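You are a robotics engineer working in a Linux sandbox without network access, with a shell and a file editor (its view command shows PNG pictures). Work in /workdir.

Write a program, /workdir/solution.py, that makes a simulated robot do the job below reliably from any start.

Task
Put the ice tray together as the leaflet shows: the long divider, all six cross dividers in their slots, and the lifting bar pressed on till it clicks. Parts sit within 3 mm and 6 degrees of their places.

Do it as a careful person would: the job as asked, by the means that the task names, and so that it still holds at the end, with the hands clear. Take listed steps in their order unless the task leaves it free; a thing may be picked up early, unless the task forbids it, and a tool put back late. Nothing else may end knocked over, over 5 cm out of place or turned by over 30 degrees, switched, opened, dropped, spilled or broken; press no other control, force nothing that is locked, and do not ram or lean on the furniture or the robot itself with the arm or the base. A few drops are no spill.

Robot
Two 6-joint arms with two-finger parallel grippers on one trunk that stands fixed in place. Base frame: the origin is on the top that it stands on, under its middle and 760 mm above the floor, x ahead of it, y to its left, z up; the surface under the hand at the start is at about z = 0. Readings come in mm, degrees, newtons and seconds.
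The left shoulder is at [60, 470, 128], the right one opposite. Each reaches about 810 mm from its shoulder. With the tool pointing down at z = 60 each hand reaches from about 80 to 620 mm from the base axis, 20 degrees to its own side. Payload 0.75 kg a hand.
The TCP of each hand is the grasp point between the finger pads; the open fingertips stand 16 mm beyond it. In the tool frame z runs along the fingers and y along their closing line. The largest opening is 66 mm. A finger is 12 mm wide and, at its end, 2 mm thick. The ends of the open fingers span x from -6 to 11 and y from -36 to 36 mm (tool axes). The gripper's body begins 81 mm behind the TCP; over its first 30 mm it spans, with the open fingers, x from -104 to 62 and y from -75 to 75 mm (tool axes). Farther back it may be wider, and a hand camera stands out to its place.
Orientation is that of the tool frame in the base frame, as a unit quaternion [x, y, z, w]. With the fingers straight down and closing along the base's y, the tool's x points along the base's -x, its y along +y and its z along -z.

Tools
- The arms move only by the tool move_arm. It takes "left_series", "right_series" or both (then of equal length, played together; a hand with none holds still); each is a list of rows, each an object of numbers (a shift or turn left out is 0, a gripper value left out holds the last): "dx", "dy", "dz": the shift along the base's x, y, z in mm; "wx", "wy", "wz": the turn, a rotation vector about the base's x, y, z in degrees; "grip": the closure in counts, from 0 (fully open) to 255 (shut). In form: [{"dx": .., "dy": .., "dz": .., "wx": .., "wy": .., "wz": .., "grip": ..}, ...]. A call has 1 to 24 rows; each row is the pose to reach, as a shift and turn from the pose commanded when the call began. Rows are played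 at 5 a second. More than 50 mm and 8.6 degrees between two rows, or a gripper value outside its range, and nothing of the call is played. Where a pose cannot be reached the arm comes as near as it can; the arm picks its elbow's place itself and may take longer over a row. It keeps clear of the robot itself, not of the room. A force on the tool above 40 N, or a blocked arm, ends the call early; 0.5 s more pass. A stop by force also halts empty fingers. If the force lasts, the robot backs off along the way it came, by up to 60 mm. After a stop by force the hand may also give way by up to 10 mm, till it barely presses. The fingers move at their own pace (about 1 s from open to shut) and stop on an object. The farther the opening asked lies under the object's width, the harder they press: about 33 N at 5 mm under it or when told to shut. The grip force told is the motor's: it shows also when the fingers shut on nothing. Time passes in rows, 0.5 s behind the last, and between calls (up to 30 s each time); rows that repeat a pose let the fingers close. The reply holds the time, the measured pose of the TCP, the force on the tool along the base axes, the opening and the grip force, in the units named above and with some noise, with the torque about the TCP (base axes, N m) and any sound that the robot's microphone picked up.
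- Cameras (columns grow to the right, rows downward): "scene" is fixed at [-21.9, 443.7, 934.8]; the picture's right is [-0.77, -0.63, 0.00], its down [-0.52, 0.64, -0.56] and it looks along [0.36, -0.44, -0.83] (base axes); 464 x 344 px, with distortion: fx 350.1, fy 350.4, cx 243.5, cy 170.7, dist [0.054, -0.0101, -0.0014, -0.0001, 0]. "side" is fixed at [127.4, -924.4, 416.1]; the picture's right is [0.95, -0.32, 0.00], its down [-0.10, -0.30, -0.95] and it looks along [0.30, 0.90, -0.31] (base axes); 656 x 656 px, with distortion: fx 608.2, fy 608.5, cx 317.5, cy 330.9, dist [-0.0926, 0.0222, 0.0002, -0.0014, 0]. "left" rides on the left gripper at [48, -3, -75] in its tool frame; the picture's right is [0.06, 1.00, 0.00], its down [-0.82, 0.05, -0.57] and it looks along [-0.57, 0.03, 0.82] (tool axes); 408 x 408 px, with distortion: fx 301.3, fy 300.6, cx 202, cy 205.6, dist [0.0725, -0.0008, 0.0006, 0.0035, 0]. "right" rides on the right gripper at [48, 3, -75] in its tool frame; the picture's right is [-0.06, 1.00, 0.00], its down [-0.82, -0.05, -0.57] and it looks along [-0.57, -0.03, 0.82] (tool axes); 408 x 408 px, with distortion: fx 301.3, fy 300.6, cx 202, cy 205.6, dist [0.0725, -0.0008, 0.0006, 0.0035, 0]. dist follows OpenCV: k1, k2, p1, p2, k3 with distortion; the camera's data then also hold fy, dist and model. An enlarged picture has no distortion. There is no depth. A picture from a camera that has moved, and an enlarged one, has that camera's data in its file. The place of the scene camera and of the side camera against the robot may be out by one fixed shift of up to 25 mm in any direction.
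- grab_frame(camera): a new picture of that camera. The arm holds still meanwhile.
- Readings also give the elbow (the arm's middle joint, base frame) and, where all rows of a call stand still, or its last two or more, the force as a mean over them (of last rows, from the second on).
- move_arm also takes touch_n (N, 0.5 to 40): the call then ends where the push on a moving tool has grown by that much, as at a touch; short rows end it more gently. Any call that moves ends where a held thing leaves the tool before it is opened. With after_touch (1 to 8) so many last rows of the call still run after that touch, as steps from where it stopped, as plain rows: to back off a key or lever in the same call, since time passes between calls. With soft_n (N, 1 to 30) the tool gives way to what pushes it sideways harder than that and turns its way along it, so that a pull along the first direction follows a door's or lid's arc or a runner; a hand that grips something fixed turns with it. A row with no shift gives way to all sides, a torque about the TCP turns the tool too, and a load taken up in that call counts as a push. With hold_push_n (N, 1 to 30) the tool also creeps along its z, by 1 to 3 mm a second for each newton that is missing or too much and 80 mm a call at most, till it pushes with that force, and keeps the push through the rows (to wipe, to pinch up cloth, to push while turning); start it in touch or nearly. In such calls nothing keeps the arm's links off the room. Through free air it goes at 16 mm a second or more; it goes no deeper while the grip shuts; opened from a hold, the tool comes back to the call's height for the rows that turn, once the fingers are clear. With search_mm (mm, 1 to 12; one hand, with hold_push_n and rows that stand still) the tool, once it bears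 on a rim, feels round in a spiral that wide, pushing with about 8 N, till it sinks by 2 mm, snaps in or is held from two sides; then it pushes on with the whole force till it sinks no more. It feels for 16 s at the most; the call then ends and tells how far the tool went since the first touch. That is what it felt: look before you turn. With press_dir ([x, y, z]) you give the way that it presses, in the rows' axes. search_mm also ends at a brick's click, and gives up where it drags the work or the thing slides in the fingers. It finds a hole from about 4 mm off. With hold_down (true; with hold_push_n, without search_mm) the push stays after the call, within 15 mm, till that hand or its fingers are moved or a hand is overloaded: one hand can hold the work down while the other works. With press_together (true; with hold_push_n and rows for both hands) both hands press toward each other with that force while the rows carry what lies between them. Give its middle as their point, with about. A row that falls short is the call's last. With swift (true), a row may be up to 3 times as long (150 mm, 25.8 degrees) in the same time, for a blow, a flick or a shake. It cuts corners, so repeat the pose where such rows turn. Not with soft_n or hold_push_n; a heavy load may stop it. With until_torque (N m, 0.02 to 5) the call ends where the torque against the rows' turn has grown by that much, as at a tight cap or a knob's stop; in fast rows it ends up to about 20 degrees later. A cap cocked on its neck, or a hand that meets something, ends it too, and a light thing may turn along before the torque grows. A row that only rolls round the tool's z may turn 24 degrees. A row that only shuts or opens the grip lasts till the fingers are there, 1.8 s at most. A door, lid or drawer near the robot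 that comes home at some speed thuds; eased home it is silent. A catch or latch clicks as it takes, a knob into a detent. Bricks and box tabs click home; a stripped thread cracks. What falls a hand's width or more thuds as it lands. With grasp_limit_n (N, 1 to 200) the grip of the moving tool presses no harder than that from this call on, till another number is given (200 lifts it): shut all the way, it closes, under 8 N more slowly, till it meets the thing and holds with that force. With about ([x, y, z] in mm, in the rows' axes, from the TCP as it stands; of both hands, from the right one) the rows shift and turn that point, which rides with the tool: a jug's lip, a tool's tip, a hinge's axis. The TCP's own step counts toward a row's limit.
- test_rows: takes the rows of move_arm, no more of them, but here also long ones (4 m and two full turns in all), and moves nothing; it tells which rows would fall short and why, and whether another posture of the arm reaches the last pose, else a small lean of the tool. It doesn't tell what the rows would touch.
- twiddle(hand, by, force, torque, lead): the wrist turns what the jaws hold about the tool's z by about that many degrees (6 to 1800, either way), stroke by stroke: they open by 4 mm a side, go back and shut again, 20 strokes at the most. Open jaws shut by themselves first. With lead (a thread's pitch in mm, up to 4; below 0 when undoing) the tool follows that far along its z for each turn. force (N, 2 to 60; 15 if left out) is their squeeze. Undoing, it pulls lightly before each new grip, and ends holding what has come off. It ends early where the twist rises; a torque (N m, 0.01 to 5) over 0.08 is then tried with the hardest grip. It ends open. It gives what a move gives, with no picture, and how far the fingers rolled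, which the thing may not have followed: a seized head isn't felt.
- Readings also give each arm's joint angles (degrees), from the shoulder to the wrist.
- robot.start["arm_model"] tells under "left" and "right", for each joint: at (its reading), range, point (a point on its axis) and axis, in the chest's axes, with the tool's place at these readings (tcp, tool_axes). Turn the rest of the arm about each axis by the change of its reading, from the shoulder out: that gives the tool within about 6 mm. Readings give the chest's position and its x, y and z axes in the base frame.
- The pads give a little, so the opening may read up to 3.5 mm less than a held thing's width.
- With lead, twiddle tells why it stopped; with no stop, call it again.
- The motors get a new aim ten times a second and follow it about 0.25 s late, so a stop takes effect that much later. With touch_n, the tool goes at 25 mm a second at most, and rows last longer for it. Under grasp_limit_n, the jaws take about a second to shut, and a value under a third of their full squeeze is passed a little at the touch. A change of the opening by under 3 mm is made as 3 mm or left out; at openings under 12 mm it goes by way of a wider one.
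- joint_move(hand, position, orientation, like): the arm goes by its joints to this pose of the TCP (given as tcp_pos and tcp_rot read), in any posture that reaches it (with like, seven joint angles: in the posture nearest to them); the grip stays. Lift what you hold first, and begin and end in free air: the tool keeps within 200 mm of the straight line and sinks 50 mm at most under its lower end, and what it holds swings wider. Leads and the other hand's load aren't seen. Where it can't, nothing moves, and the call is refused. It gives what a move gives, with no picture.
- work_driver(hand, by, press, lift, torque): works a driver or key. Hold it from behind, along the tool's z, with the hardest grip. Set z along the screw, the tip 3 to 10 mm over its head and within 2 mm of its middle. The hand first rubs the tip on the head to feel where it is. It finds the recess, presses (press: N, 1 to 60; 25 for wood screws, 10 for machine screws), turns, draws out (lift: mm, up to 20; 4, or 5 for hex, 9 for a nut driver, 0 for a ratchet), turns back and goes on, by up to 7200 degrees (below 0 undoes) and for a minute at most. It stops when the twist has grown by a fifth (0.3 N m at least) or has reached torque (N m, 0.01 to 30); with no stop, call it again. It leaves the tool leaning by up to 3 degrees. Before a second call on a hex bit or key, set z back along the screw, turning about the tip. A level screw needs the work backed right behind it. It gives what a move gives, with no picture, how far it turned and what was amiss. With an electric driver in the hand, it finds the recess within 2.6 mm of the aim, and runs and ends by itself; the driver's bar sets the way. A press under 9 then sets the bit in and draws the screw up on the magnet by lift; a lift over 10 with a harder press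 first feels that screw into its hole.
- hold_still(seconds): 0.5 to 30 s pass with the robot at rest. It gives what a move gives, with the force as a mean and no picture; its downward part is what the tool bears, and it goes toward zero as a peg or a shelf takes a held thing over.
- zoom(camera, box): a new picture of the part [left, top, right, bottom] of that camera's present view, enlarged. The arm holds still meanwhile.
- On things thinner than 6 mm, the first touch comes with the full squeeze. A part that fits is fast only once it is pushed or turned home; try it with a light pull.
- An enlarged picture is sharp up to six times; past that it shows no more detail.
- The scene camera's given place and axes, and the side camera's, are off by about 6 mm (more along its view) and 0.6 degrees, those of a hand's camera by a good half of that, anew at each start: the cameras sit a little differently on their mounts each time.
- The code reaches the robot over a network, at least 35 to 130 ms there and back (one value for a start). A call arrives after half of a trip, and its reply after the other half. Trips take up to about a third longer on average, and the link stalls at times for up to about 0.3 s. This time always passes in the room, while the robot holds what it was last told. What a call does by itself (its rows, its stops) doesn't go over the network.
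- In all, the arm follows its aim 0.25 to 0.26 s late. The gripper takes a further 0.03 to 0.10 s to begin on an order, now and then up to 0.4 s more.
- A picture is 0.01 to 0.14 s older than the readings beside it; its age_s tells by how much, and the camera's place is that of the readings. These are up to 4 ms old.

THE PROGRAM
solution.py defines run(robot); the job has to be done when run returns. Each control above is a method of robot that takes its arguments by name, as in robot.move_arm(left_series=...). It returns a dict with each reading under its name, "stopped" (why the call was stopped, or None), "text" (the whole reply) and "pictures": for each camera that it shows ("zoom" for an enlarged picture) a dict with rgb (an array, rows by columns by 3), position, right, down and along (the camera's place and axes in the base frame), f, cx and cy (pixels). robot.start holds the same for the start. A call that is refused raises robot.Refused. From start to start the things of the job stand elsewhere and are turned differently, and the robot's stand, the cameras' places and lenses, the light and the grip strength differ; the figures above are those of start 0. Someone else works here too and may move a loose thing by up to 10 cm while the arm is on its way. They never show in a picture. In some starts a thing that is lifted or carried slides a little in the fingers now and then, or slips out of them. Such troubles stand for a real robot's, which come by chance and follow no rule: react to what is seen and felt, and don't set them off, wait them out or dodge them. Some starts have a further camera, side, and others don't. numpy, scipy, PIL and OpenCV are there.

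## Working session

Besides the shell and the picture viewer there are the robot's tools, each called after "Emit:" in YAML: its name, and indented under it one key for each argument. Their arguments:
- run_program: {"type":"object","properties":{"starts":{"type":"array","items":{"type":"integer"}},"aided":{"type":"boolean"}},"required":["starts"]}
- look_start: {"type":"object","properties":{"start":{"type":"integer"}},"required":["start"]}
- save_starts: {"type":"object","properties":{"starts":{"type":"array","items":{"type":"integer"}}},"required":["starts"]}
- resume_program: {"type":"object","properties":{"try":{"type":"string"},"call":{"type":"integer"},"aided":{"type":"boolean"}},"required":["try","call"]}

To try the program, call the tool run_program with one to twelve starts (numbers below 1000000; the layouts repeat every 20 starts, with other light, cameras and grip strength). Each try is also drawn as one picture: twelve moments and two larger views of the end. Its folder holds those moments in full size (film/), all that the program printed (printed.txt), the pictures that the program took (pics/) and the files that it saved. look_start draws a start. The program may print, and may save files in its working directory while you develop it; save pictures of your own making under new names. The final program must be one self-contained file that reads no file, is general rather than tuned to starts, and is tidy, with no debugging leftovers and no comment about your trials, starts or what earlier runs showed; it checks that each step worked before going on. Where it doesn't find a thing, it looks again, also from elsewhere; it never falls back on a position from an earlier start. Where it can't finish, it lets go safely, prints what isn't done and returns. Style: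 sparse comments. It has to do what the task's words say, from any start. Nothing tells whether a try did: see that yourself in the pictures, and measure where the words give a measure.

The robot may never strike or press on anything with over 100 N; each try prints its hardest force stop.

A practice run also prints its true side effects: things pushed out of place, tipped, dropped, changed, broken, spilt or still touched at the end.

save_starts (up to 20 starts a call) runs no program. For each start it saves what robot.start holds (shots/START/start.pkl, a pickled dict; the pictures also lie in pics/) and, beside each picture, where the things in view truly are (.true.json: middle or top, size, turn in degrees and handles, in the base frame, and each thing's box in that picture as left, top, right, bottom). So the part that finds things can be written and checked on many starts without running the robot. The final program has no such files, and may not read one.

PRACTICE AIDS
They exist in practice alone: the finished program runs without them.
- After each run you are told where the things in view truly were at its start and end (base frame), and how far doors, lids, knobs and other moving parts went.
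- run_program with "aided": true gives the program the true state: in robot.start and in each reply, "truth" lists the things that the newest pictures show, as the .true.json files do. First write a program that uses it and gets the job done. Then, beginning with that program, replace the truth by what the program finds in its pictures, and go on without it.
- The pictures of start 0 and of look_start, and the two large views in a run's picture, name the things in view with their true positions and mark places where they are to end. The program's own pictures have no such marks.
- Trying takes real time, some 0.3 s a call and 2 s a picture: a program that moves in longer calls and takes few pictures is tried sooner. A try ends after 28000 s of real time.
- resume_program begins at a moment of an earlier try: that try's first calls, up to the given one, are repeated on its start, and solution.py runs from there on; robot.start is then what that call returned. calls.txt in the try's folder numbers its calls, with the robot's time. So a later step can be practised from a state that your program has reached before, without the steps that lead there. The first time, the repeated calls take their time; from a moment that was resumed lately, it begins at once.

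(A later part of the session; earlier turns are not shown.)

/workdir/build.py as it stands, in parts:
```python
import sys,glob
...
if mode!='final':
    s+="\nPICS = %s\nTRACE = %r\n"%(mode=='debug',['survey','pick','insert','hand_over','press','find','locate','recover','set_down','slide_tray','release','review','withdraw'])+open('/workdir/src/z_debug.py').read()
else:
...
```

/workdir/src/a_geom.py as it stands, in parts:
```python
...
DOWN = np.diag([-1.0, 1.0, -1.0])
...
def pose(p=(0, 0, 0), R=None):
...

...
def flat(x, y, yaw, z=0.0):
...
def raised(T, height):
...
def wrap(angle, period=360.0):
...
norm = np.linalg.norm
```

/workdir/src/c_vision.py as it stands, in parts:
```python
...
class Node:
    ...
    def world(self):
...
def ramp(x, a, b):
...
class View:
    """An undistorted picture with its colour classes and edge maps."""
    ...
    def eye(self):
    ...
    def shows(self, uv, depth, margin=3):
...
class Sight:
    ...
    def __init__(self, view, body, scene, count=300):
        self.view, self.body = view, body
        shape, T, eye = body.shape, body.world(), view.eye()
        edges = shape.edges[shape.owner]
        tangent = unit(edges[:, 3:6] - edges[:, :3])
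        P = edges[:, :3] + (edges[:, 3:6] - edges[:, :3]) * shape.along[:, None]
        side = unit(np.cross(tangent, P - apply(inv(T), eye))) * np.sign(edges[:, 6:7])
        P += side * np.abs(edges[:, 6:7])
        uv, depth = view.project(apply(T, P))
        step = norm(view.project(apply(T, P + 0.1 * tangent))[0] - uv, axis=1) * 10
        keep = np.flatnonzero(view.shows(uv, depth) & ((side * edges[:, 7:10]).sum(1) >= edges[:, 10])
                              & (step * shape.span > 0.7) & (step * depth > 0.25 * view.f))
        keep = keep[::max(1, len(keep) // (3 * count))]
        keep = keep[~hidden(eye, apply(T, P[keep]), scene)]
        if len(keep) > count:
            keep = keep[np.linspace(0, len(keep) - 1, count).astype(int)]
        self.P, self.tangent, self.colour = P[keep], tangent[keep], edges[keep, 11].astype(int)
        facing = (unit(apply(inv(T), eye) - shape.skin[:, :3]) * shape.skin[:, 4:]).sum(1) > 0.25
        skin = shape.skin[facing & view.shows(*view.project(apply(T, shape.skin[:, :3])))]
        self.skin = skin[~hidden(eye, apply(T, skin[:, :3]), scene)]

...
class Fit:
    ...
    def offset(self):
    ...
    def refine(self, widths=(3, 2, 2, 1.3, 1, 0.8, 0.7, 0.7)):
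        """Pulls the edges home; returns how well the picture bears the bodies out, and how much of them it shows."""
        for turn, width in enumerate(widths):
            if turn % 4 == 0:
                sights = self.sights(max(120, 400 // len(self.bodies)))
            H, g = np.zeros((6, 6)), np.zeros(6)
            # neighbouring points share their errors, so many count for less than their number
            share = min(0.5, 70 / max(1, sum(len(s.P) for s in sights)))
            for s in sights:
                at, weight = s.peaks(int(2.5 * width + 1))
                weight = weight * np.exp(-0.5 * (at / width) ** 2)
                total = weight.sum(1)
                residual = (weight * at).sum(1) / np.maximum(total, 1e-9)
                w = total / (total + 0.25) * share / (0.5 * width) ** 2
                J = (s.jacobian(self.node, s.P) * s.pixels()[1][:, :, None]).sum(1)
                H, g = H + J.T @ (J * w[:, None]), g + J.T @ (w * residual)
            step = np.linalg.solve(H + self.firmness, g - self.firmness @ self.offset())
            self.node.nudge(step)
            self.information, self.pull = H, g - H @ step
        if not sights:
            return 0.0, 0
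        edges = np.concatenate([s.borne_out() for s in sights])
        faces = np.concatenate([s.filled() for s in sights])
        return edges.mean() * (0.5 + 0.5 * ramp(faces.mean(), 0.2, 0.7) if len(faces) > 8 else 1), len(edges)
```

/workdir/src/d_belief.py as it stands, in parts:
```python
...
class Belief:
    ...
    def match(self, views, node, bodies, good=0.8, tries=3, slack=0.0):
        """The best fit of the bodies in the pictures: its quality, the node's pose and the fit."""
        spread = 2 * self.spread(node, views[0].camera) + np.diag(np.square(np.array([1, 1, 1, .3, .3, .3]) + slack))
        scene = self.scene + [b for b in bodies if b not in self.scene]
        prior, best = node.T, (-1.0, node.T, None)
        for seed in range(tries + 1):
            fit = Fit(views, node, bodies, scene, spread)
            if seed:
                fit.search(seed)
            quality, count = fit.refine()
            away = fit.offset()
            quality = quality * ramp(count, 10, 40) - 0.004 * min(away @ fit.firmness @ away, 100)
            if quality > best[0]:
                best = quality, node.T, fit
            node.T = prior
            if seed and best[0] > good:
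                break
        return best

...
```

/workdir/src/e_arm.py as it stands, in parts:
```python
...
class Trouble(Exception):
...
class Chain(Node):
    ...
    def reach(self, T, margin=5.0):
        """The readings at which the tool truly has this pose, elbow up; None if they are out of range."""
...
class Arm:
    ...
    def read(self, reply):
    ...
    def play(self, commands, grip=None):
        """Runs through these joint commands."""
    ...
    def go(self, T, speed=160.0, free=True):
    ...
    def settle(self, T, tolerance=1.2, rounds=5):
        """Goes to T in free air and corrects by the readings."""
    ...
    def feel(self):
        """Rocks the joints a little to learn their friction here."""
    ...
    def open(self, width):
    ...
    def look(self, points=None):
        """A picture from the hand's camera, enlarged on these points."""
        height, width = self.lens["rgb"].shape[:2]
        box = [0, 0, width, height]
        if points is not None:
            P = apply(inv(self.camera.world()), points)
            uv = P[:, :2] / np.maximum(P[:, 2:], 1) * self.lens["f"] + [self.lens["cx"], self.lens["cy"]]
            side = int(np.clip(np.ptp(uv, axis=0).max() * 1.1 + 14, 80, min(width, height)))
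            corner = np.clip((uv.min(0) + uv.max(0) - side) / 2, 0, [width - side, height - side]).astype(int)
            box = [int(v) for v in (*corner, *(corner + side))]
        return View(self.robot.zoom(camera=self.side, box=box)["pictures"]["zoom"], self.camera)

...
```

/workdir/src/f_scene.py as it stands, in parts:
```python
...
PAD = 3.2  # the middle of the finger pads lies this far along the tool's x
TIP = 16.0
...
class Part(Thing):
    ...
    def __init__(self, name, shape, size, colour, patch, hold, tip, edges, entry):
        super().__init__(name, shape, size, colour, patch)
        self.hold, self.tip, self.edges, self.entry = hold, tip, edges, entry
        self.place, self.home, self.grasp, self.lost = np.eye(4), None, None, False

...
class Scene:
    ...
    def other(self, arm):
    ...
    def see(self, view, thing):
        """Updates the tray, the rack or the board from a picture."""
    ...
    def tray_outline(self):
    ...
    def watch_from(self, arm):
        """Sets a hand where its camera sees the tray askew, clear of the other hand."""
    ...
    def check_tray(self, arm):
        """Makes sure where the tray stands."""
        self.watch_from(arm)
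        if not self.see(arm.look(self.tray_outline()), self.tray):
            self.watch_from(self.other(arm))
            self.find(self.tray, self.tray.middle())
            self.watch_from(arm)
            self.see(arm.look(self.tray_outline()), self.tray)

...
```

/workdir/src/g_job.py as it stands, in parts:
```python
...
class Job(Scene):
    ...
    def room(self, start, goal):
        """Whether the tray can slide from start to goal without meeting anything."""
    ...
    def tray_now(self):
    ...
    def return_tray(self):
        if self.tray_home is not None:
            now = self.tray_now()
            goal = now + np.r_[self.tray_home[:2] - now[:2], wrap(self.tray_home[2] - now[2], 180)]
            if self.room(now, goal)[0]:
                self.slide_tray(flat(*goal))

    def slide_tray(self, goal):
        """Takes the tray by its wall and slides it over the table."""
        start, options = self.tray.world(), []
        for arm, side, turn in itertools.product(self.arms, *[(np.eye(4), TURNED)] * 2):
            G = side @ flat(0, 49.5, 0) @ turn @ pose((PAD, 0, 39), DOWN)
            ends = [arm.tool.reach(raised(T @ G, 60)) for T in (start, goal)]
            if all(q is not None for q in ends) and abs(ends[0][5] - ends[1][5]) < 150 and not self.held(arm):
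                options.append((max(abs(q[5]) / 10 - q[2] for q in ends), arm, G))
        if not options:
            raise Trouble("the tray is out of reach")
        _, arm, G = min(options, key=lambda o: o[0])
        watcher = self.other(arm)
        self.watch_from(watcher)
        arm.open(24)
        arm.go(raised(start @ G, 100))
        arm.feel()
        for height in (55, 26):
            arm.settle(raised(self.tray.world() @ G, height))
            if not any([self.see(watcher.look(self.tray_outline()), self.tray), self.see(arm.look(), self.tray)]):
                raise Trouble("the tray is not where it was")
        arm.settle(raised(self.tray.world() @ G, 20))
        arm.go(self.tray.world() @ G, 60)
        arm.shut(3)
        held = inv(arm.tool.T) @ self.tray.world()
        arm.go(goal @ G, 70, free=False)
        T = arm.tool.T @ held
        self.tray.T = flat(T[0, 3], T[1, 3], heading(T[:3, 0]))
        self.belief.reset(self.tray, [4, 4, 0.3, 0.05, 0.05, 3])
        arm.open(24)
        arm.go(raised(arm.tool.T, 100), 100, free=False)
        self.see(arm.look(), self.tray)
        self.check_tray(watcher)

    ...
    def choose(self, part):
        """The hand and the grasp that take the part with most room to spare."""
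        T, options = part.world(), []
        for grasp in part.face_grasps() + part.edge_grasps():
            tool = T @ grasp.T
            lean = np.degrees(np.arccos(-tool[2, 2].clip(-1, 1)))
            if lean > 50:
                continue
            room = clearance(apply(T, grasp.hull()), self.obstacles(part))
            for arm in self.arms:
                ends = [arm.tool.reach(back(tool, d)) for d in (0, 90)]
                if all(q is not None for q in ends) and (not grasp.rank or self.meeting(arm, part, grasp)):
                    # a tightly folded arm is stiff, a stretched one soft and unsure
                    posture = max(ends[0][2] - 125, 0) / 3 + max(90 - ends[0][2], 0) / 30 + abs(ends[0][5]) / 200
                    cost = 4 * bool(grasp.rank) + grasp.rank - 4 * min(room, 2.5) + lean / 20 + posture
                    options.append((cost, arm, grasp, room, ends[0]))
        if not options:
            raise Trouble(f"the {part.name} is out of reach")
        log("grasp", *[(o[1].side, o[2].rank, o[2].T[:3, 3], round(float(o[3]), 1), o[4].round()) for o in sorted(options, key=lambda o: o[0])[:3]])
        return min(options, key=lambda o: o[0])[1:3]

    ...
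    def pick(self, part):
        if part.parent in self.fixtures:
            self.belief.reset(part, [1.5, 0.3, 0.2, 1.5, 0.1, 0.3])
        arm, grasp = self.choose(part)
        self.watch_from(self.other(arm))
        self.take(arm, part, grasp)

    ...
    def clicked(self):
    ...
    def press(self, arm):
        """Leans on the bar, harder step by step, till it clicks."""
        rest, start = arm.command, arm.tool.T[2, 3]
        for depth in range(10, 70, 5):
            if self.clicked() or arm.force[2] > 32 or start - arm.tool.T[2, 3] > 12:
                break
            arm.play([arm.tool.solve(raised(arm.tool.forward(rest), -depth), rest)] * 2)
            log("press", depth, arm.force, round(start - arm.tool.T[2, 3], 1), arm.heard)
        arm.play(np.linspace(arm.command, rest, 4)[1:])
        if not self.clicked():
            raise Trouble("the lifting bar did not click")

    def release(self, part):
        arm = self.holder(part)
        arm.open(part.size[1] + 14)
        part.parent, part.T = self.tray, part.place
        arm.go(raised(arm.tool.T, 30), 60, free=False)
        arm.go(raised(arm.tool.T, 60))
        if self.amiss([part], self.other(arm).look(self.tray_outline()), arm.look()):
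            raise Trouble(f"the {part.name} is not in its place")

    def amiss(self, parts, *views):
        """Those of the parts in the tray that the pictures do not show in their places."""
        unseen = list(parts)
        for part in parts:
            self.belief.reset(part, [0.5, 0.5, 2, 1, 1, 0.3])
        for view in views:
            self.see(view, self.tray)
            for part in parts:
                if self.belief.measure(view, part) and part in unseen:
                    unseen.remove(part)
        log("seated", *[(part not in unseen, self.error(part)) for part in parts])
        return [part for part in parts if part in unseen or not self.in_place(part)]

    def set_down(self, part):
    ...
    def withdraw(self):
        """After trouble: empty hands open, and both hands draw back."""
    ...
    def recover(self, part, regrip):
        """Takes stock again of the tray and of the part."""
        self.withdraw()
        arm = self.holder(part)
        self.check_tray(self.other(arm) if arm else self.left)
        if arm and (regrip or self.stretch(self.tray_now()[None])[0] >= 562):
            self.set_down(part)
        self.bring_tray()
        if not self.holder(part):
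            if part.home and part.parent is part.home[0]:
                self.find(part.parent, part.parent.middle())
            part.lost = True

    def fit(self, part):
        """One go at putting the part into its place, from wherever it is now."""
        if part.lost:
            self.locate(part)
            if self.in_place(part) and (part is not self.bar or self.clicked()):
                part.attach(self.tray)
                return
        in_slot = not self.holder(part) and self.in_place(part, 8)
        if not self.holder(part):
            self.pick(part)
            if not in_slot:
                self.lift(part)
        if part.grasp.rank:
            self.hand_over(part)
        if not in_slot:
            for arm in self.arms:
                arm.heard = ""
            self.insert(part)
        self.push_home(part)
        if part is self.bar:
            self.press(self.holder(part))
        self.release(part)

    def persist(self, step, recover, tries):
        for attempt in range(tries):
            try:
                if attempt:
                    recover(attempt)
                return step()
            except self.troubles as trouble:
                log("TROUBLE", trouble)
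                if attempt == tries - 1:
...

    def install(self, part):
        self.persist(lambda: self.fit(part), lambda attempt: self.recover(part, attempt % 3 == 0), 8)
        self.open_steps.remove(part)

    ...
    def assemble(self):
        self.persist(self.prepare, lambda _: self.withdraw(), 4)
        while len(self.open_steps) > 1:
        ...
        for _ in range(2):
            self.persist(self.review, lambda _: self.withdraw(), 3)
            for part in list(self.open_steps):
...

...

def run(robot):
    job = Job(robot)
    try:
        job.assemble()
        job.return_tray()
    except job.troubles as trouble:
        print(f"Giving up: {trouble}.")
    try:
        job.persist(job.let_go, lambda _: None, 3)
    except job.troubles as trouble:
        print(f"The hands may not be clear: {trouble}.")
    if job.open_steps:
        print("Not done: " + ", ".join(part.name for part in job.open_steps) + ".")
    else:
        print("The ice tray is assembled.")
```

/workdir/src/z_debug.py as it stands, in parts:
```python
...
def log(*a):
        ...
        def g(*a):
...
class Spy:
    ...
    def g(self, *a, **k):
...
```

View /tmp/m.png

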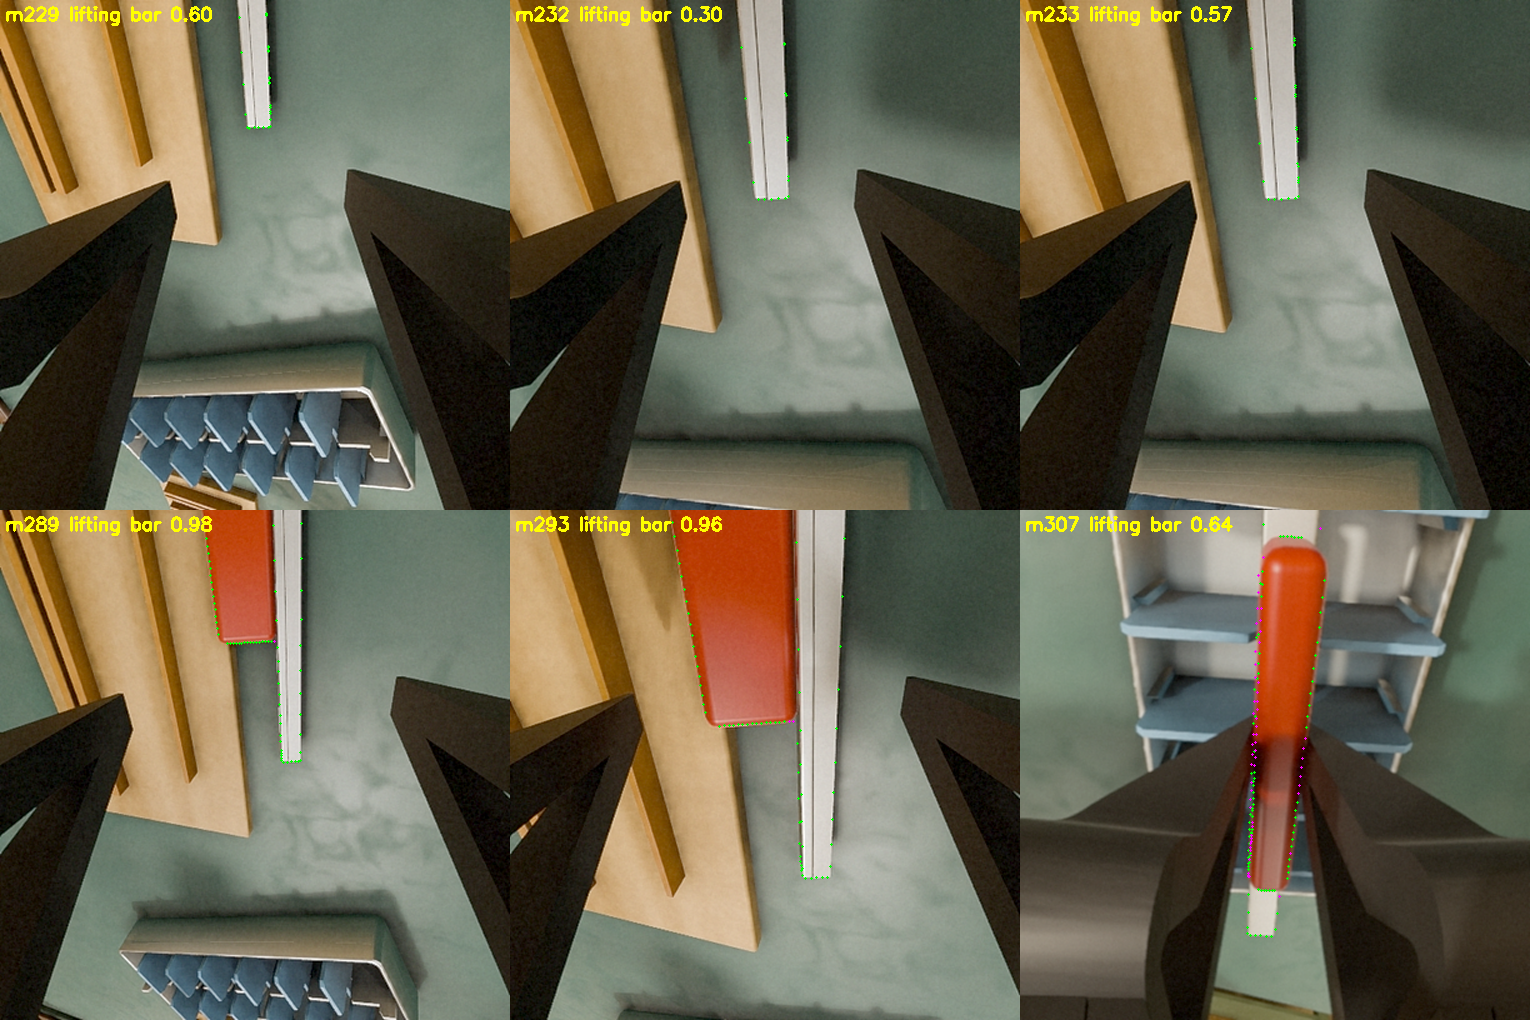

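```bash
cd /workdir; python3 - <<'E'
def sub(f,a,b):
    s=open(f).read(); assert s.count(a)==1,(f,a,s.count(a)); open(f,'w').write(s.replace(a,b))
f='src/c_vision.py'
sub(f,"""        self.P, self.tangent, self.colour = P[keep], tangent[keep], edges[keep, 11].astype(int)
""","""        self.P, self.tangent, self.colour = P[keep], tangent[keep], edges[keep, 11].astype(int)
        self.extent = np.clip(shape.span[keep], 1.5, 4.5).sum()
""")
sub(f,"""if len(faces) > 8 else 1), len(edges)""","""if len(faces) > 8 else 1), sum(s.extent for s in sights)""")
sub(f,"""        return edges.mean() * (0.5 + 0.5 * ramp(faces.mean(), 0.2, 0.7) if len(faces) > 8 else 1), sum(s.extent for s in sights)""",
"""        filled = ramp(faces.mean(), 0.2, 0.7) if len(faces) > 8 else 1
        return edges.mean() * (1 + filled) / 2 * ramp(sum(s.extent for s in sights), 15, 60)""")
sub(f,"            return 0.0, 0\n","            return 0.0\n")
sub(f,"returns how well the picture bears the bodies out, and how much of them it shows.","returns how well the pictures bear the bodies out, from 0 to 1.")
f='src/d_belief.py'
sub(f,"""            quality, count = fit.refine()
            away = fit.offset()
            quality = quality * ramp(count, 10, 40) - 0.004 * min(away @ fit.firmness @ away, 100)
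""","""            quality, away = fit.refine(), fit.offset()
            quality -= 0.004 * min(away @ fit.firmness @ away, 100)
""")
f='src/e_arm.py'
sub(f,"""        return View(self.robot.zoom(camera=self.side, box=box)["pictures"]["zoom"], self.camera)""",
"""        reply = self.robot.zoom(camera=self.side, box=box)
        self.heard += str(reply.get("heard", ""))
        return View(reply["pictures"]["zoom"], self.camera)""")
f='src/f_scene.py'
sub(f,"self.place, self.home, self.grasp, self.lost = np.eye(4), None, None, False","self.place, self.home, self.grasp, self.lost, self.tried = np.eye(4), None, None, False, []")
f='src/g_job.py'
sub(f,"""                    cost = 4 * bool(grasp.rank) + grasp.rank - 4 * min(room, 2.5) + lean / 20 + posture
""","""                    repeats = sum(a is arm and np.allclose(g.T, grasp.T) for a, g in part.tried)
                    cost = 4 * bool(grasp.rank) + grasp.rank - 4 * min(room, 2.5) + lean / 20 + posture + 0.8 * repeats
""")
sub(f,"""        arm, grasp = self.choose(part)
""","""        arm, grasp = self.choose(part)
        part.tried.append((arm, grasp))
""")
sub(f,"""        if self.tray_home is not None:
            now = self.tray_now()
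            goal = now + np.r_[self.tray_home[:2] - now[:2], wrap(self.tray_home[2] - now[2], 180)]
            if self.room(now, goal)[0]:
                self.slide_tray(flat(*goal))
""","""        if self.tray_home is not None and not self.open_steps:
            self.check_tray(self.left)
            now = self.tray_now()
            move = np.r_[self.tray_home[:2] - now[:2], wrap(self.tray_home[2] - now[2], 180)]
            if norm(move * [1, 1, 1.7]) > 25 and self.room(now, now + move)[0]:
                self.slide_tray(flat(*(now + move)))
""")
sub(f,"""        arm.go(goal @ G, 70, free=False)
""","""        arm.go(goal @ G, 70, free=False)
        behind = (goal @ G - arm.tool.T)[:3, 3] * [1, 1, 0]
        log("behind", behind, arm.force)
        arm.go(pose(behind.clip(-20, 20)) @ goal @ G, 70, free=False)
""")
sub(f,"""        arm.play(np.linspace(arm.command, rest, 4)[1:])
        if not self.clicked():
            raise Trouble("the lifting bar did not click")
""","""        arm.play(np.linspace(arm.command, rest, 4)[1:])

    def press_on_top(self):
        \"\"\"Presses the bar with both fingertips on its handle, where a grip would slide.\"\"\"
        options = []
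        for arm, yaw in itertools.product(self.arms, (90, -90)):
            G = self.bar.place @ flat(0, 0, yaw) @ pose((PAD, 0, self.bar.size[2] + TIP), DOWN)
            q = arm.tool.reach(raised(self.tray.world() @ G, 50))
            options += [] if q is None else [(abs(q[5]), arm, G)]
        if not options:
            raise Trouble("the lifting bar is out of reach")
        _, arm, G = min(options, key=lambda o: o[0])
        watcher = self.other(arm)
        self.watch_from(watcher)
        arm.open(36)
        arm.go(raised(self.tray.world() @ G, 50))
        arm.feel()
        for height in (25, 10):
            self.approach_tray(arm, raised(G, height))
        arm.settle(raised(self.tray.world() @ G, 7), 0.8)
        arm.go(raised(self.tray.world() @ G, -1), 40, free=False)
        self.press(arm)
        arm.go(raised(arm.tool.T, 80), 80, free=False)
        if not self.clicked():
            raise Trouble("the lifting bar did not click")
""")
sub(f,"""            arm.settle(raised(self.tray.world() @ G, height))
            if not any([self.see(watcher.look(self.tray_outline()), self.tray), self.see(arm.look(), self.tray)]):
                raise Trouble("the tray is not where it was")
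""","""            self.approach_tray(arm, raised(G, height))
""")
sub(f,"""    def slide_tray(self, goal):""","""    def approach_tray(self, arm, T):
        \"\"\"Brings an empty hand to this pose in the tray's frame and looks with both cameras.\"\"\"
        arm.settle(self.tray.world() @ T)
        if not any([self.see(view, self.tray) for view in (self.other(arm).look(self.tray_outline()), arm.look())]):
            raise Trouble("the tray is not where it was")

    def slide_tray(self, goal):""")
sub(f,"""        watcher = self.other(arm)
        self.watch_from(watcher)
        arm.open(36)""","""        self.watch_from(self.other(arm))
        arm.open(36)""")
sub(f,"""        self.release(part)

""","""        self.release(part)
        if part is self.bar and not self.clicked():
            self.press_on_top()

""")
s=open(f).read()
s=s[:s.index("def run(robot):")]+'''def run(robot):
    job = Job(robot)
    for aim, step in (("assemble the tray", job.assemble),
                      ("put the tray back", lambda: job.persist(job.return_tray)),
                      ("clear the hands", lambda: job.persist(job.let_go))):
        try:
            step()
        except job.troubles as trouble:
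            print(f"Could not {aim}: {trouble}.")
    if job.open_steps:
        print("Not done: " + ", ".join(part.name for part in job.open_steps) + ".")
    else:
        print("The ice tray is assembled.")
'''
open(f,'w').write(s)
sub(f,"""    def persist(self, step, recover, tries):
        for attempt in range(tries):
            try:
                if attempt:
                    recover(attempt)
                return step()""","""    def persist(self, step, part=None, tries=4):
        for attempt in range(tries):
            try:
                if attempt:
                    self.withdraw()
                if attempt and part:
                    self.recover(part, attempt % 3 == 0)
                return step()""")
sub(f,"""self.persist(lambda: self.fit(part), lambda attempt: self.recover(part, attempt % 3 == 0), 8)""","""self.persist(lambda: self.fit(part), part, 8)""")
sub(f,"self.persist(self.prepare, lambda _: self.withdraw(), 4)","self.persist(self.prepare)")
sub(f,"self.persist(self.review, lambda _: self.withdraw(), 3)","self.persist(self.review)")
sub(f,'''of the part."""
        self.withdraw()
''','''of the part."""
''')
E
sed -i "s/'review','withdraw'\]/'review','withdraw','press_on_top']/" build.py; python3 build.py nopics
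```

```text
1728 lines
```

Emit:
run_program:
  starts: [61,42,43,49,50,52,53,56,58,59]

```text
start 61: the program ran to its end; ended at 629 s after 422 calls; force stops 0; side effects: none; picture: runs/021_start61/film.png
truly, at the start (base frame, mm): ice tray middle [270.0, -20.0, 18.0], turned -97.0 degrees; long divider middle [338.0, -310.0, 31.0], turned -90.0 degrees; cross divider middle [308.0, 355.0, 34.0], turned 0.0 degrees; cross divider middle [308.0, 317.0, 34.0], turned 0.0 degrees; cross divider middle [308.0, 279.0, 34.0], turned 0.0 degrees; cross divider middle [308.0, 241.0, 34.0], turned 0.0 degrees; cross divider middle [308.0, 203.0, 34.0], turned 0.0 degrees; cross divider middle [308.0, 165.0, 34.0], turned 0.0 degrees; lifting bar middle [232.0, -356.0, 11.0], turned 90.0 degrees; divider rack middle [308.0, 260.0, 11.0], turned -90.0 degrees; nutcracker lever middle [667.0, 412.0, 200.0], turned to 100.0 degrees (shut 0.0, open 100.0); nutcracker middle [527.0, 412.0, 29.0], turned -90.0 degrees; coffee mill crank middle [650.0, -14.0, 237.0], turned to 0.0 degrees (shut 0.0, open 360.0); crisper box middle [475.0, 556.0, 86.0], turned -90.0 degrees; drying board middle [308.0, -310.0, 11.0], turned -90.0 degrees; ice tray leaflet middle [632.0, -336.0, 133.0], turned -96.0 degrees
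truly, at the end (base frame, mm): ice tray middle [272.0, -15.0, 18.0], turned -98.0 degrees; long divider middle [272.0, -15.0, 25.0], turned -98.0 degrees; cross divider middle [284.0, 69.0, 28.0], turned 172.0 degrees; cross divider middle [279.0, 36.0, 28.0], turned 172.0 degrees; cross divider middle [275.0, 2.0, 28.0], turned 172.0 degrees; cross divider middle [270.0, -32.0, 28.0], turned -8.0 degrees; cross divider middle [265.0, -65.0, 28.0], turned -8.0 degrees; cross divider middle [261.0, -99.0, 28.0], turned -8.0 degrees; lifting bar middle [272.0, -15.0, 50.0], turned -98.0 degrees; divider rack middle [308.0, 257.0, 11.0], turned -90.0 degrees; drying board middle [307.0, -310.0, 11.0], turned -90.0 degrees
truly, parts that move: nutcracker lever turns from 0 (shut) to 100 (open) degrees: 100 at the start, 100 to 100 on the way, 100 at the end; coffee mill crank turns from 0 (shut) to 360 (open) degrees: 0 at the start, 0 to 0 on the way, 0 at the end
The ice tray is assembled.

start 42: the program ran to its end; ended at 621 s after 442 calls; force stops 0; side effects: none; picture: runs/021_start42/film.png
truly, at the start (base frame, mm): ice tray middle [309.0, -7.0, 18.0], turned -106.0 degrees; long divider middle [338.0, -310.0, 31.0], turned -90.0 degrees; cross divider middle [308.0, 355.0, 34.0], turned 0.0 degrees; cross divider middle [308.0, 317.0, 34.0], turned 0.0 degrees; cross divider middle [308.0, 279.0, 34.0], turned 0.0 degrees; cross divider middle [308.0, 241.0, 34.0], turned 0.0 degrees; cross divider middle [308.0, 203.0, 34.0], turned 0.0 degrees; cross divider middle [308.0, 165.0, 34.0], turned 0.0 degrees; lifting bar middle [226.0, -276.0, 12.0], turned -110.0 degrees; divider rack middle [308.0, 260.0, 11.0], turned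 -90.0 degrees; coffee mill crank middle [650.0, -14.0, 237.0], turned to 0.0 degrees (shut 0.0, open 360.0); nutcracker middle [527.0, 412.0, 29.0], turned -90.0 degrees; nutcracker lever middle [667.0, 412.0, 200.0], turned to 100.0 degrees (shut 0.0, open 100.0); crisper box middle [475.0, 556.0, 86.0], turned -90.0 degrees; drying board middle [308.0, -310.0, 11.0], turned -90.0 degrees; ice tray leaflet middle [644.0, -319.0, 133.0], turned -84.0 degrees
truly, at the end (base frame, mm): ice tray middle [297.0, -5.0, 18.0], turned -106.0 degrees; long divider middle [297.0, -5.0, 25.0], turned -106.0 degrees; cross divider middle [321.0, 77.0, 28.0], turned 164.0 degrees; cross divider middle [312.0, 44.0, 28.0], turned 164.0 degrees; cross divider middle [302.0, 11.0, 28.0], turned -16.0 degrees; cross divider middle [293.0, -21.0, 28.0], turned -16.0 degrees; cross divider middle [283.0, -54.0, 28.0], turned -16.0 degrees; cross divider middle [274.0, -87.0, 28.0], turned -16.0 degrees; lifting bar middle [297.0, -5.0, 50.0], turned -106.0 degrees; divider rack middle [308.0, 261.0, 11.0], turned -90.0 degrees; drying board middle [308.0, -310.0, 11.0], turned -90.0 degrees
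truly, parts that move: coffee mill crank turns from 0 (shut) to 360 (open) degrees: 0 at the start, 0 to 0 on the way, 0 at the end; nutcracker lever turns from 0 (shut) to 100 (open) degrees: 100 at the start, 100 to 100 on the way, 100 at the end
The ice tray is assembled.

start 43: the program ran to its end; ended at 758 s after 506 calls; force stops 0; side effects: ice bar is still touched; picture: runs/021_start43/film.png
truly, at the start (base frame, mm): ice tray middle [341.0, -41.0, 18.0], turned 3.0 degrees; long divider middle [333.0, -313.0, 31.0], turned -88.0 degrees; cross divider middle [306.0, 335.0, 34.0], turned 2.0 degrees; cross divider middle [307.0, 297.0, 34.0], turned 2.0 degrees; cross divider middle [309.0, 259.0, 34.0], turned 2.0 degrees; cross divider middle [310.0, 222.0, 34.0], turned 2.0 degrees; cross divider middle [311.0, 184.0, 34.0], turned 2.0 degrees; cross divider middle [312.0, 146.0, 34.0], turned 2.0 degrees; lifting bar middle [231.0, -361.0, 12.0], turned 92.0 degrees; divider rack middle [309.0, 240.0, 11.0], turned -88.0 degrees; coffee mill crank middle [650.0, -14.0, 237.0], turned to 0.0 degrees (shut 0.0, open 360.0); drying board middle [303.0, -314.0, 11.0], turned -88.0 degrees; ice tray leaflet middle [646.0, -271.0, 133.0], turned -85.0 degrees; nutcracker lever middle [667.0, 412.0, 200.0], turned to 100.0 degrees (shut 0.0, open 100.0); nutcracker middle [527.0, 412.0, 29.0], turned -90.0 degrees
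truly, at the end (base frame, mm): ice tray middle [252.0, -33.0, 18.0], turned 15.0 degrees; long divider middle [252.0, -34.0, 25.0], turned -165.0 degrees; cross divider middle [334.0, -12.0, 28.0], turned 105.0 degrees; cross divider middle [302.0, -20.0, 28.0], turned 105.0 degrees; cross divider middle [269.0, -29.0, 28.0], turned -75.0 degrees; cross divider middle [236.0, -38.0, 28.0], turned -75.0 degrees; cross divider middle [203.0, -47.0, 28.0], turned -75.0 degrees; cross divider middle [170.0, -56.0, 28.0], turned -75.0 degrees; lifting bar middle [250.0, -36.0, 114.0], turned -165.0 degrees; drying board middle [303.0, -314.0, 11.0], turned -88.0 degrees; divider rack middle [310.0, 237.0, 11.0], turned -88.0 degrees; coffee mill crank middle [650.0, -14.0, 237.0], turned to 0.0 degrees (shut 0.0, open 360.0); folded white t-shirt middle [271.0, -370.0, -174.0], turned -89.0 degrees
truly, parts that move: coffee mill crank turns from 0 (shut) to 360 (open) degrees: 0 at the start, 0 to 0 on the way, 0 at the end; nutcracker lever turns from 0 (shut) to 100 (open) degrees: 100 at the start, 100 to 100 on the way, 100 at the end
Trying again: the lifting bar caught on its way in.
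Trying again: the lifting bar caught on its way in.
Trying again: the lifting bar caught on its way in.
Trying again: there is no room to put the lifting bar down.
Trying again: the lifting bar caught on its way in.
Trying again: the lifting bar caught on its way in.
Trying again: there is no room to put the lifting bar down.
Could not assemble the tray: the lifting bar caught on its way in.
Trying again: there is no room to put the lifting bar down.
Trying again: there is no room to put the lifting bar down.
Trying again: there is no room to put the lifting bar down.
Could not clear the hands: there is no room to put the lifting bar down.
Not done: lifting bar.

start 49: the program ran to its end; ended at 718 s after 432 calls; force stops 0; side effects: none; picture: runs/021_start49/film.png
truly, at the start (base frame, mm): ice tray middle [258.0, -20.0, 18.0], turned -90.0 degrees; long divider middle [276.0, -311.0, 31.0], turned -86.0 degrees; cross divider middle [258.0, 345.0, 34.0], turned 1.0 degrees; cross divider middle [259.0, 307.0, 34.0], turned 1.0 degrees; cross divider middle [259.0, 269.0, 34.0], turned 1.0 degrees; cross divider middle [260.0, 231.0, 34.0], turned 1.0 degrees; cross divider middle [260.0, 193.0, 34.0], turned 1.0 degrees; cross divider middle [261.0, 155.0, 34.0], turned 1.0 degrees; lifting bar middle [316.0, -328.0, 13.0], turned 94.0 degrees; nutcracker lever middle [617.0, 412.0, 200.0], turned to 100.0 degrees (shut 0.0, open 100.0); coffee mill crank middle [600.0, -14.0, 237.0], turned to 0.0 degrees (shut 0.0, open 360.0); nutcracker middle [477.0, 412.0, 29.0], turned -90.0 degrees; divider rack middle [259.0, 250.0, 11.0], turned -89.0 degrees; crisper box middle [493.0, 572.0, 86.0], turned -90.0 degrees; drying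 board middle [246.0, -313.0, 11.0], turned -86.0 degrees; ice tray leaflet middle [599.0, -308.0, 133.0], turned -86.0 degrees
truly, at the end (base frame, mm): ice tray middle [255.0, -15.0, 18.0], turned -88.0 degrees; long divider middle [255.0, -15.0, 25.0], turned -88.0 degrees; cross divider middle [252.0, 70.0, 28.0], turned -178.0 degrees; cross divider middle [253.0, 36.0, 28.0], turned -178.0 degrees; cross divider middle [254.0, 2.0, 28.0], turned -178.0 degrees; cross divider middle [255.0, -32.0, 28.0], turned -178.0 degrees; cross divider middle [256.0, -66.0, 28.0], turned 2.0 degrees; cross divider middle [257.0, -100.0, 28.0], turned 2.0 degrees; lifting bar middle [255.0, -15.0, 50.0], turned -88.0 degrees; drying board middle [245.0, -313.0, 11.0], turned -87.0 degrees; divider rack middle [260.0, 249.0, 11.0], turned -89.0 degrees
truly, parts that move: nutcracker lever turns from 0 (shut) to 100 (open) degrees: 100 at the start, 100 to 100 on the way, 100 at the end; coffee mill crank turns from 0 (shut) to 360 (open) degrees: 0 at the start, 0 to 0 on the way, 0 at the end
Trying again: the lifting bar did not go home.
The ice tray is assembled.

start 50: the program ran to its end; ended at 616 s after 433 calls; force stops 0; side effects: none; picture: runs/021_start50/film.png
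truly, at the start (base frame, mm): ice tray middle [350.0, -46.0, 18.0], turned -25.0 degrees; long divider middle [333.0, -359.0, 31.0], turned -90.0 degrees; cross divider middle [296.0, 336.0, 34.0], turned 1.0 degrees; cross divider middle [297.0, 298.0, 34.0], turned 1.0 degrees; cross divider middle [297.0, 260.0, 34.0], turned 1.0 degrees; cross divider middle [298.0, 222.0, 34.0], turned 1.0 degrees; cross divider middle [299.0, 184.0, 34.0], turned 1.0 degrees; cross divider middle [299.0, 146.0, 34.0], turned 1.0 degrees; lifting bar middle [306.0, -348.0, 22.0], turned -89.0 degrees; divider rack middle [298.0, 241.0, 11.0], turned -89.0 degrees; coffee mill crank middle [650.0, -14.0, 237.0], turned to 0.0 degrees (shut 0.0, open 360.0); nutcracker middle [527.0, 412.0, 29.0], turned -90.0 degrees; nutcracker lever middle [667.0, 412.0, 200.0], turned to 100.0 degrees (shut 0.0, open 100.0); drying board middle [302.0, -359.0, 11.0], turned -90.0 degrees; crisper box middle [475.0, 556.0, 86.0], turned -90.0 degrees; ice tray leaflet middle [619.0, -335.0, 133.0], turned -95.0 degrees
truly, at the end (base frame, mm): ice tray middle [345.0, -45.0, 18.0], turned -27.0 degrees; long divider middle [345.0, -44.0, 25.0], turned 153.0 degrees; cross divider middle [421.0, -83.0, 28.0], turned 63.0 degrees; cross divider middle [391.0, -67.0, 28.0], turned 63.0 degrees; cross divider middle [360.0, -52.0, 28.0], turned -117.0 degrees; cross divider middle [330.0, -37.0, 28.0], turned -117.0 degrees; cross divider middle [300.0, -21.0, 28.0], turned -117.0 degrees; cross divider middle [269.0, -6.0, 28.0], turned -117.0 degrees; lifting bar middle [345.0, -44.0, 50.0], turned -27.0 degrees; divider rack middle [298.0, 242.0, 11.0], turned -89.0 degrees; drying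 board middle [303.0, -359.0, 11.0], turned -90.0 degrees; ice tray leaflet middle [619.0, -335.0, 133.0], turned -95.0 degrees; coffee mill crank middle [650.0, -14.0, 237.0], turned to 0.0 degrees (shut 0.0, open 360.0); nutcracker middle [527.0, 412.0, 29.0], turned -90.0 degrees
truly, parts that move: coffee mill crank turns from 0 (shut) to 360 (open) degrees: 0 at the start, 0 to 0 on the way, 0 at the end; nutcracker lever turns from 0 (shut) to 100 (open) degrees: 100 at the start, 100 to 100 on the way, 100 at the end
Trying again: the lifting bar did not go home.
The ice tray is assembled.

start 52: the program ran to its end; ended at 583 s after 396 calls; force stops 0; side effects: none; picture: runs/021_start52/film.png
truly, at the start (base frame, mm): ice tray middle [320.0, -33.0, 18.0], turned 71.0 degrees; long divider middle [338.0, -310.0, 31.0], turned -90.0 degrees; cross divider middle [296.0, 356.0, 34.0], turned 2.0 degrees; cross divider middle [297.0, 318.0, 34.0], turned 2.0 degrees; cross divider middle [298.0, 280.0, 34.0], turned 2.0 degrees; cross divider middle [299.0, 242.0, 34.0], turned 2.0 degrees; cross divider middle [300.0, 204.0, 34.0], turned 2.0 degrees; cross divider middle [300.0, 166.0, 34.0], turned 2.0 degrees; lifting bar middle [250.0, -381.0, 16.0], turned -87.0 degrees; divider rack middle [298.0, 261.0, 11.0], turned -88.0 degrees; drying board middle [308.0, -310.0, 11.0], turned -90.0 degrees; coffee mill crank middle [650.0, -14.0, 237.0], turned to 0.0 degrees (shut 0.0, open 360.0); ice tray leaflet middle [623.0, -285.0, 133.0], turned -94.0 degrees; nutcracker lever middle [667.0, 412.0, 200.0], turned to 100.0 degrees (shut 0.0, open 100.0)
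truly, at the end (base frame, mm): ice tray middle [318.0, -24.0, 18.0], turned 72.0 degrees; long divider middle [317.0, -24.0, 25.0], turned -108.0 degrees; cross divider middle [343.0, 58.0, 28.0], turned 162.0 degrees; cross divider middle [333.0, 25.0, 28.0], turned 162.0 degrees; cross divider middle [323.0, -8.0, 28.0], turned 162.0 degrees; cross divider middle [312.0, -40.0, 28.0], turned -18.0 degrees; cross divider middle [302.0, -72.0, 28.0], turned -18.0 degrees; cross divider middle [292.0, -105.0, 28.0], turned -18.0 degrees; lifting bar middle [317.0, -24.0, 50.0], turned -108.0 degrees; divider rack middle [298.0, 261.0, 11.0], turned -89.0 degrees; drying board middle [308.0, -310.0, 11.0], turned -90.0 degrees
truly, parts that move: coffee mill crank turns from 0 (shut) to 360 (open) degrees: 0 at the start, 0 to 0 on the way, 0 at the end; nutcracker lever turns from 0 (shut) to 100 (open) degrees: 100 at the start, 100 to 100 on the way, 100 at the end
The ice tray is assembled.

start 53: the program ran to its end; ended at 588 s after 416 calls; force stops 0; side effects: none; picture: runs/021_start53/film.png
truly, at the start (base frame, mm): ice tray middle [333.0, -20.0, 18.0], turned -11.0 degrees; long divider middle [338.0, -310.0, 31.0], turned -90.0 degrees; cross divider middle [308.0, 345.0, 34.0], turned 2.0 degrees; cross divider middle [309.0, 307.0, 34.0], turned 2.0 degrees; cross divider middle [310.0, 269.0, 34.0], turned 2.0 degrees; cross divider middle [311.0, 231.0, 34.0], turned 2.0 degrees; cross divider middle [312.0, 193.0, 34.0], turned 2.0 degrees; cross divider middle [313.0, 155.0, 34.0], turned 2.0 degrees; lifting bar middle [377.0, -364.0, 13.0], turned 90.0 degrees; divider rack middle [310.0, 250.0, 11.0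], turned -88.0 degrees; coffee mill crank middle [650.0, -14.0, 237.0], turned to 0.0 degrees (shut 0.0, open 360.0); drying board middle [308.0, -310.0, 11.0], turned -90.0 degrees; ice tray leaflet middle [628.0, -355.0, 133.0], turned -84.0 degrees; nutcracker lever middle [667.0, 412.0, 200.0], turned to 100.0 degrees (shut 0.0, open 100.0)
truly, at the end (base frame, mm): ice tray middle [338.0, -17.0, 18.0], turned -10.0 degrees; long divider middle [338.0, -17.0, 25.0], turned 170.0 degrees; cross divider middle [422.0, -32.0, 28.0], turned 80.0 degrees; cross divider middle [389.0, -26.0, 28.0], turned 80.0 degrees; cross divider middle [355.0, -20.0, 28.0], turned -100.0 degrees; cross divider middle [322.0, -14.0, 28.0], turned -100.0 degrees; cross divider middle [288.0, -8.0, 28.0], turned -100.0 degrees; cross divider middle [255.0, -2.0, 28.0], turned -100.0 degrees; lifting bar middle [338.0, -17.0, 50.0], turned 170.0 degrees; divider rack middle [310.0, 250.0, 11.0], turned -88.0 degrees; drying board middle [308.0, -310.0, 11.0], turned -90.0 degrees
truly, parts that move: coffee mill crank turns from 0 (shut) to 360 (open) degrees: 0 at the start, 0 to 0 on the way, 0 at the end; nutcracker lever turns from 0 (shut) to 100 (open) degrees: 100 at the start, 100 to 100 on the way, 100 at the end
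The ice tray is assembled.

start 56: the program ran to its end; ended at 684 s after 460 calls; force stops 0; side effects: none; picture: runs/021_start56/film.png
truly, at the start (base frame, mm): ice tray middle [337.0, -15.0, 18.0], turned 173.0 degrees; long divider middle [329.0, -288.0, 31.0], turned -94.0 degrees; cross divider middle [310.0, 352.0, 34.0], turned 2.0 degrees; cross divider middle [311.0, 314.0, 34.0], turned 2.0 degrees; cross divider middle [313.0, 276.0, 34.0], turned 2.0 degrees; cross divider middle [314.0, 238.0, 34.0], turned 2.0 degrees; cross divider middle [315.0, 200.0, 34.0], turned 2.0 degrees; cross divider middle [317.0, 162.0, 34.0], turned 2.0 degrees; lifting bar middle [300.0, -300.0, 16.0], turned -94.0 degrees; divider rack middle [313.0, 257.0, 11.0], turned -88.0 degrees; coffee mill crank middle [650.0, -14.0, 237.0], turned to 0.0 degrees (shut 0.0, open 360.0); drying board middle [299.0, -286.0, 11.0], turned -94.0 degrees; nutcracker middle [527.0, 412.0, 29.0], turned -90.0 degrees; crisper box middle [475.0, 556.0, 86.0], turned -90.0 degrees; nutcracker lever middle [667.0, 412.0, 200.0], turned to 100.0 degrees (shut 0.0, open 100.0); ice tray leaflet middle [623.0, -322.0, 133.0], turned -87.0 degrees
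truly, at the end (base frame, mm): ice tray middle [335.0, -23.0, 18.0], turned 172.0 degrees; long divider middle [335.0, -23.0, 25.0], turned -8.0 degrees; cross divider middle [419.0, -35.0, 28.0], turned 82.0 degrees; cross divider middle [385.0, -30.0, 28.0], turned 82.0 degrees; cross divider middle [352.0, -25.0, 28.0], turned -98.0 degrees; cross divider middle [318.0, -20.0, 28.0], turned -98.0 degrees; cross divider middle [284.0, -15.0, 28.0], turned -98.0 degrees; cross divider middle [250.0, -10.0, 28.0], turned -99.0 degrees; lifting bar middle [335.0, -23.0, 50.0], turned 172.0 degrees; divider rack middle [313.0, 256.0, 11.0], turned -87.0 degrees; drying board middle [299.0, -286.0, 11.0], turned -94.0 degrees
truly, parts that move: coffee mill crank turns from 0 (shut) to 360 (open) degrees: 0 at the start, 0 to 0 on the way, 0 at the end; nutcracker lever turns from 0 (shut) to 100 (open) degrees: 100 at the start, 100 to 100 on the way, 100 at the end
The ice tray is assembled.

start 58: the program ran to its end; ended at 770 s after 495 calls; force stops 0; side effects: none; picture: runs/021_start58/film.png
truly, at the start (base frame, mm): ice tray middle [316.0, 0.0, 18.0], turned -90.0 degrees; long divider middle [331.0, -293.0, 31.0], turned -90.0 degrees; cross divider middle [308.0, 355.0, 34.0], turned 0.0 degrees; cross divider middle [308.0, 317.0, 34.0], turned 0.0 degrees; cross divider middle [308.0, 279.0, 34.0], turned 0.0 degrees; cross divider middle [308.0, 241.0, 34.0], turned 0.0 degrees; cross divider middle [308.0, 203.0, 34.0], turned 0.0 degrees; cross divider middle [308.0, 165.0, 34.0], turned 0.0 degrees; lifting bar middle [224.0, -285.0, 12.0], turned -95.0 degrees; nutcracker lever middle [667.0, 412.0, 200.0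], turned to 100.0 degrees (shut 0.0, open 100.0); crisper box middle [475.0, 556.0, 86.0], turned -90.0 degrees; nutcracker middle [527.0, 412.0, 29.0], turned -90.0 degrees; divider rack middle [308.0, 260.0, 11.0], turned -90.0 degrees; drying board middle [301.0, -293.0, 11.0], turned -90.0 degrees; coffee mill crank middle [650.0, -14.0, 237.0], turned to 0.0 degrees (shut 0.0, open 360.0)
truly, at the end (base frame, mm): ice tray middle [306.0, 8.0, 18.0], turned -89.0 degrees; long divider middle [306.0, 8.0, 25.0], turned -89.0 degrees; cross divider middle [305.0, 93.0, 28.0], turned -179.0 degrees; cross divider middle [306.0, 59.0, 28.0], turned -179.0 degrees; cross divider middle [306.0, 25.0, 28.0], turned 1.0 degrees; cross divider middle [306.0, -9.0, 28.0], turned 1.0 degrees; cross divider middle [307.0, -43.0, 28.0], turned 1.0 degrees; cross divider middle [307.0, -77.0, 28.0], turned 1.0 degrees; lifting bar middle [306.0, 8.0, 50.0], turned -89.0 degrees; divider rack middle [308.0, 260.0, 11.0], turned -90.0 degrees; drying board middle [300.0, -293.0, 11.0], turned -90.0 degrees
truly, parts that move: nutcracker lever turns from 0 (shut) to 100 (open) degrees: 100 at the start, 100 to 100 on the way, 100 at the end; coffee mill crank turns from 0 (shut) to 360 (open) degrees: 0 at the start, 0 to 0 on the way, 0 at the end
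Trying again: the lifting bar did not go home.
Trying again: the lifting bar did not go home.
The ice tray is assembled.

start 59: the program ran to its end; ended at 590 s after 403 calls; force stops 0; side effects: none; picture: runs/021_start59/film.png
truly, at the start (base frame, mm): ice tray middle [291.0, -47.0, 18.0], turned 17.0 degrees; long divider middle [288.0, -310.0, 31.0], turned -90.0 degrees; cross divider middle [236.0, 325.0, 34.0], turned 7.0 degrees; cross divider middle [241.0, 287.0, 34.0], turned 7.0 degrees; cross divider middle [245.0, 249.0, 34.0], turned 7.0 degrees; cross divider middle [250.0, 212.0, 34.0], turned 7.0 degrees; cross divider middle [254.0, 174.0, 34.0], turned 7.0 degrees; cross divider middle [259.0, 136.0, 34.0], turned 7.0 degrees; lifting bar middle [188.0, -371.0, 12.0], turned -90.0 degrees; coffee mill crank middle [600.0, -14.0, 237.0], turned to 0.0 degrees (shut 0.0, open 360.0); divider rack middle [247.0, 230.0, 11.0], turned -83.0 degrees; drying board middle [258.0, -310.0, 11.0], turned -90.0 degrees; nutcracker lever middle [617.0, 412.0, 200.0], turned to 100.0 degrees (shut 0.0, open 100.0); ice tray leaflet middle [583.0, -310.0, 133.0], turned -82.0 degrees; nutcracker middle [477.0, 412.0, 29.0], turned -90.0 degrees; crisper box middle [493.0, 572.0, 86.0], turned -90.0 degrees
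truly, at the end (base frame, mm): ice tray middle [264.0, -32.0, 18.0], turned 22.0 degrees; long divider middle [264.0, -31.0, 25.0], turned -158.0 degrees; cross divider middle [343.0, 0.0, 28.0], turned 112.0 degrees; cross divider middle [311.0, -12.0, 28.0], turned 112.0 degrees; cross divider middle [279.0, -25.0, 28.0], turned 112.0 degrees; cross divider middle [248.0, -38.0, 28.0], turned -68.0 degrees; cross divider middle [217.0, -51.0, 28.0], turned -68.0 degrees; cross divider middle [185.0, -64.0, 28.0], turned -68.0 degrees; lifting bar middle [264.0, -31.0, 50.0], turned -158.0 degrees; divider rack middle [248.0, 228.0, 11.0], turned -83.0 degrees; drying board middle [258.0, -310.0, 11.0], turned -90.0 degrees; coffee mill crank middle [600.0, -14.0, 237.0], turned to 0.0 degrees (shut 0.0, open 360.0); nutcracker middle [477.0, 412.0, 29.0], turned -90.0 degrees; nutcracker lever middle [617.0, 412.0, 200.0], turned to 100.0 degrees (shut 0.0, open 100.0); ice tray leaflet middle [583.0, -310.0, 133.0], turned -82.0 degrees
truly, parts that move: coffee mill crank turns from 0 (shut) to 360 (open) degrees: 0 at the start, 0 to 0 on the way, 0 at the end; nutcracker lever turns from 0 (shut) to 100 (open) degrees: 100 at the start, 100 to 100 on the way, 100 at the end
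The ice tray is assembled.
```

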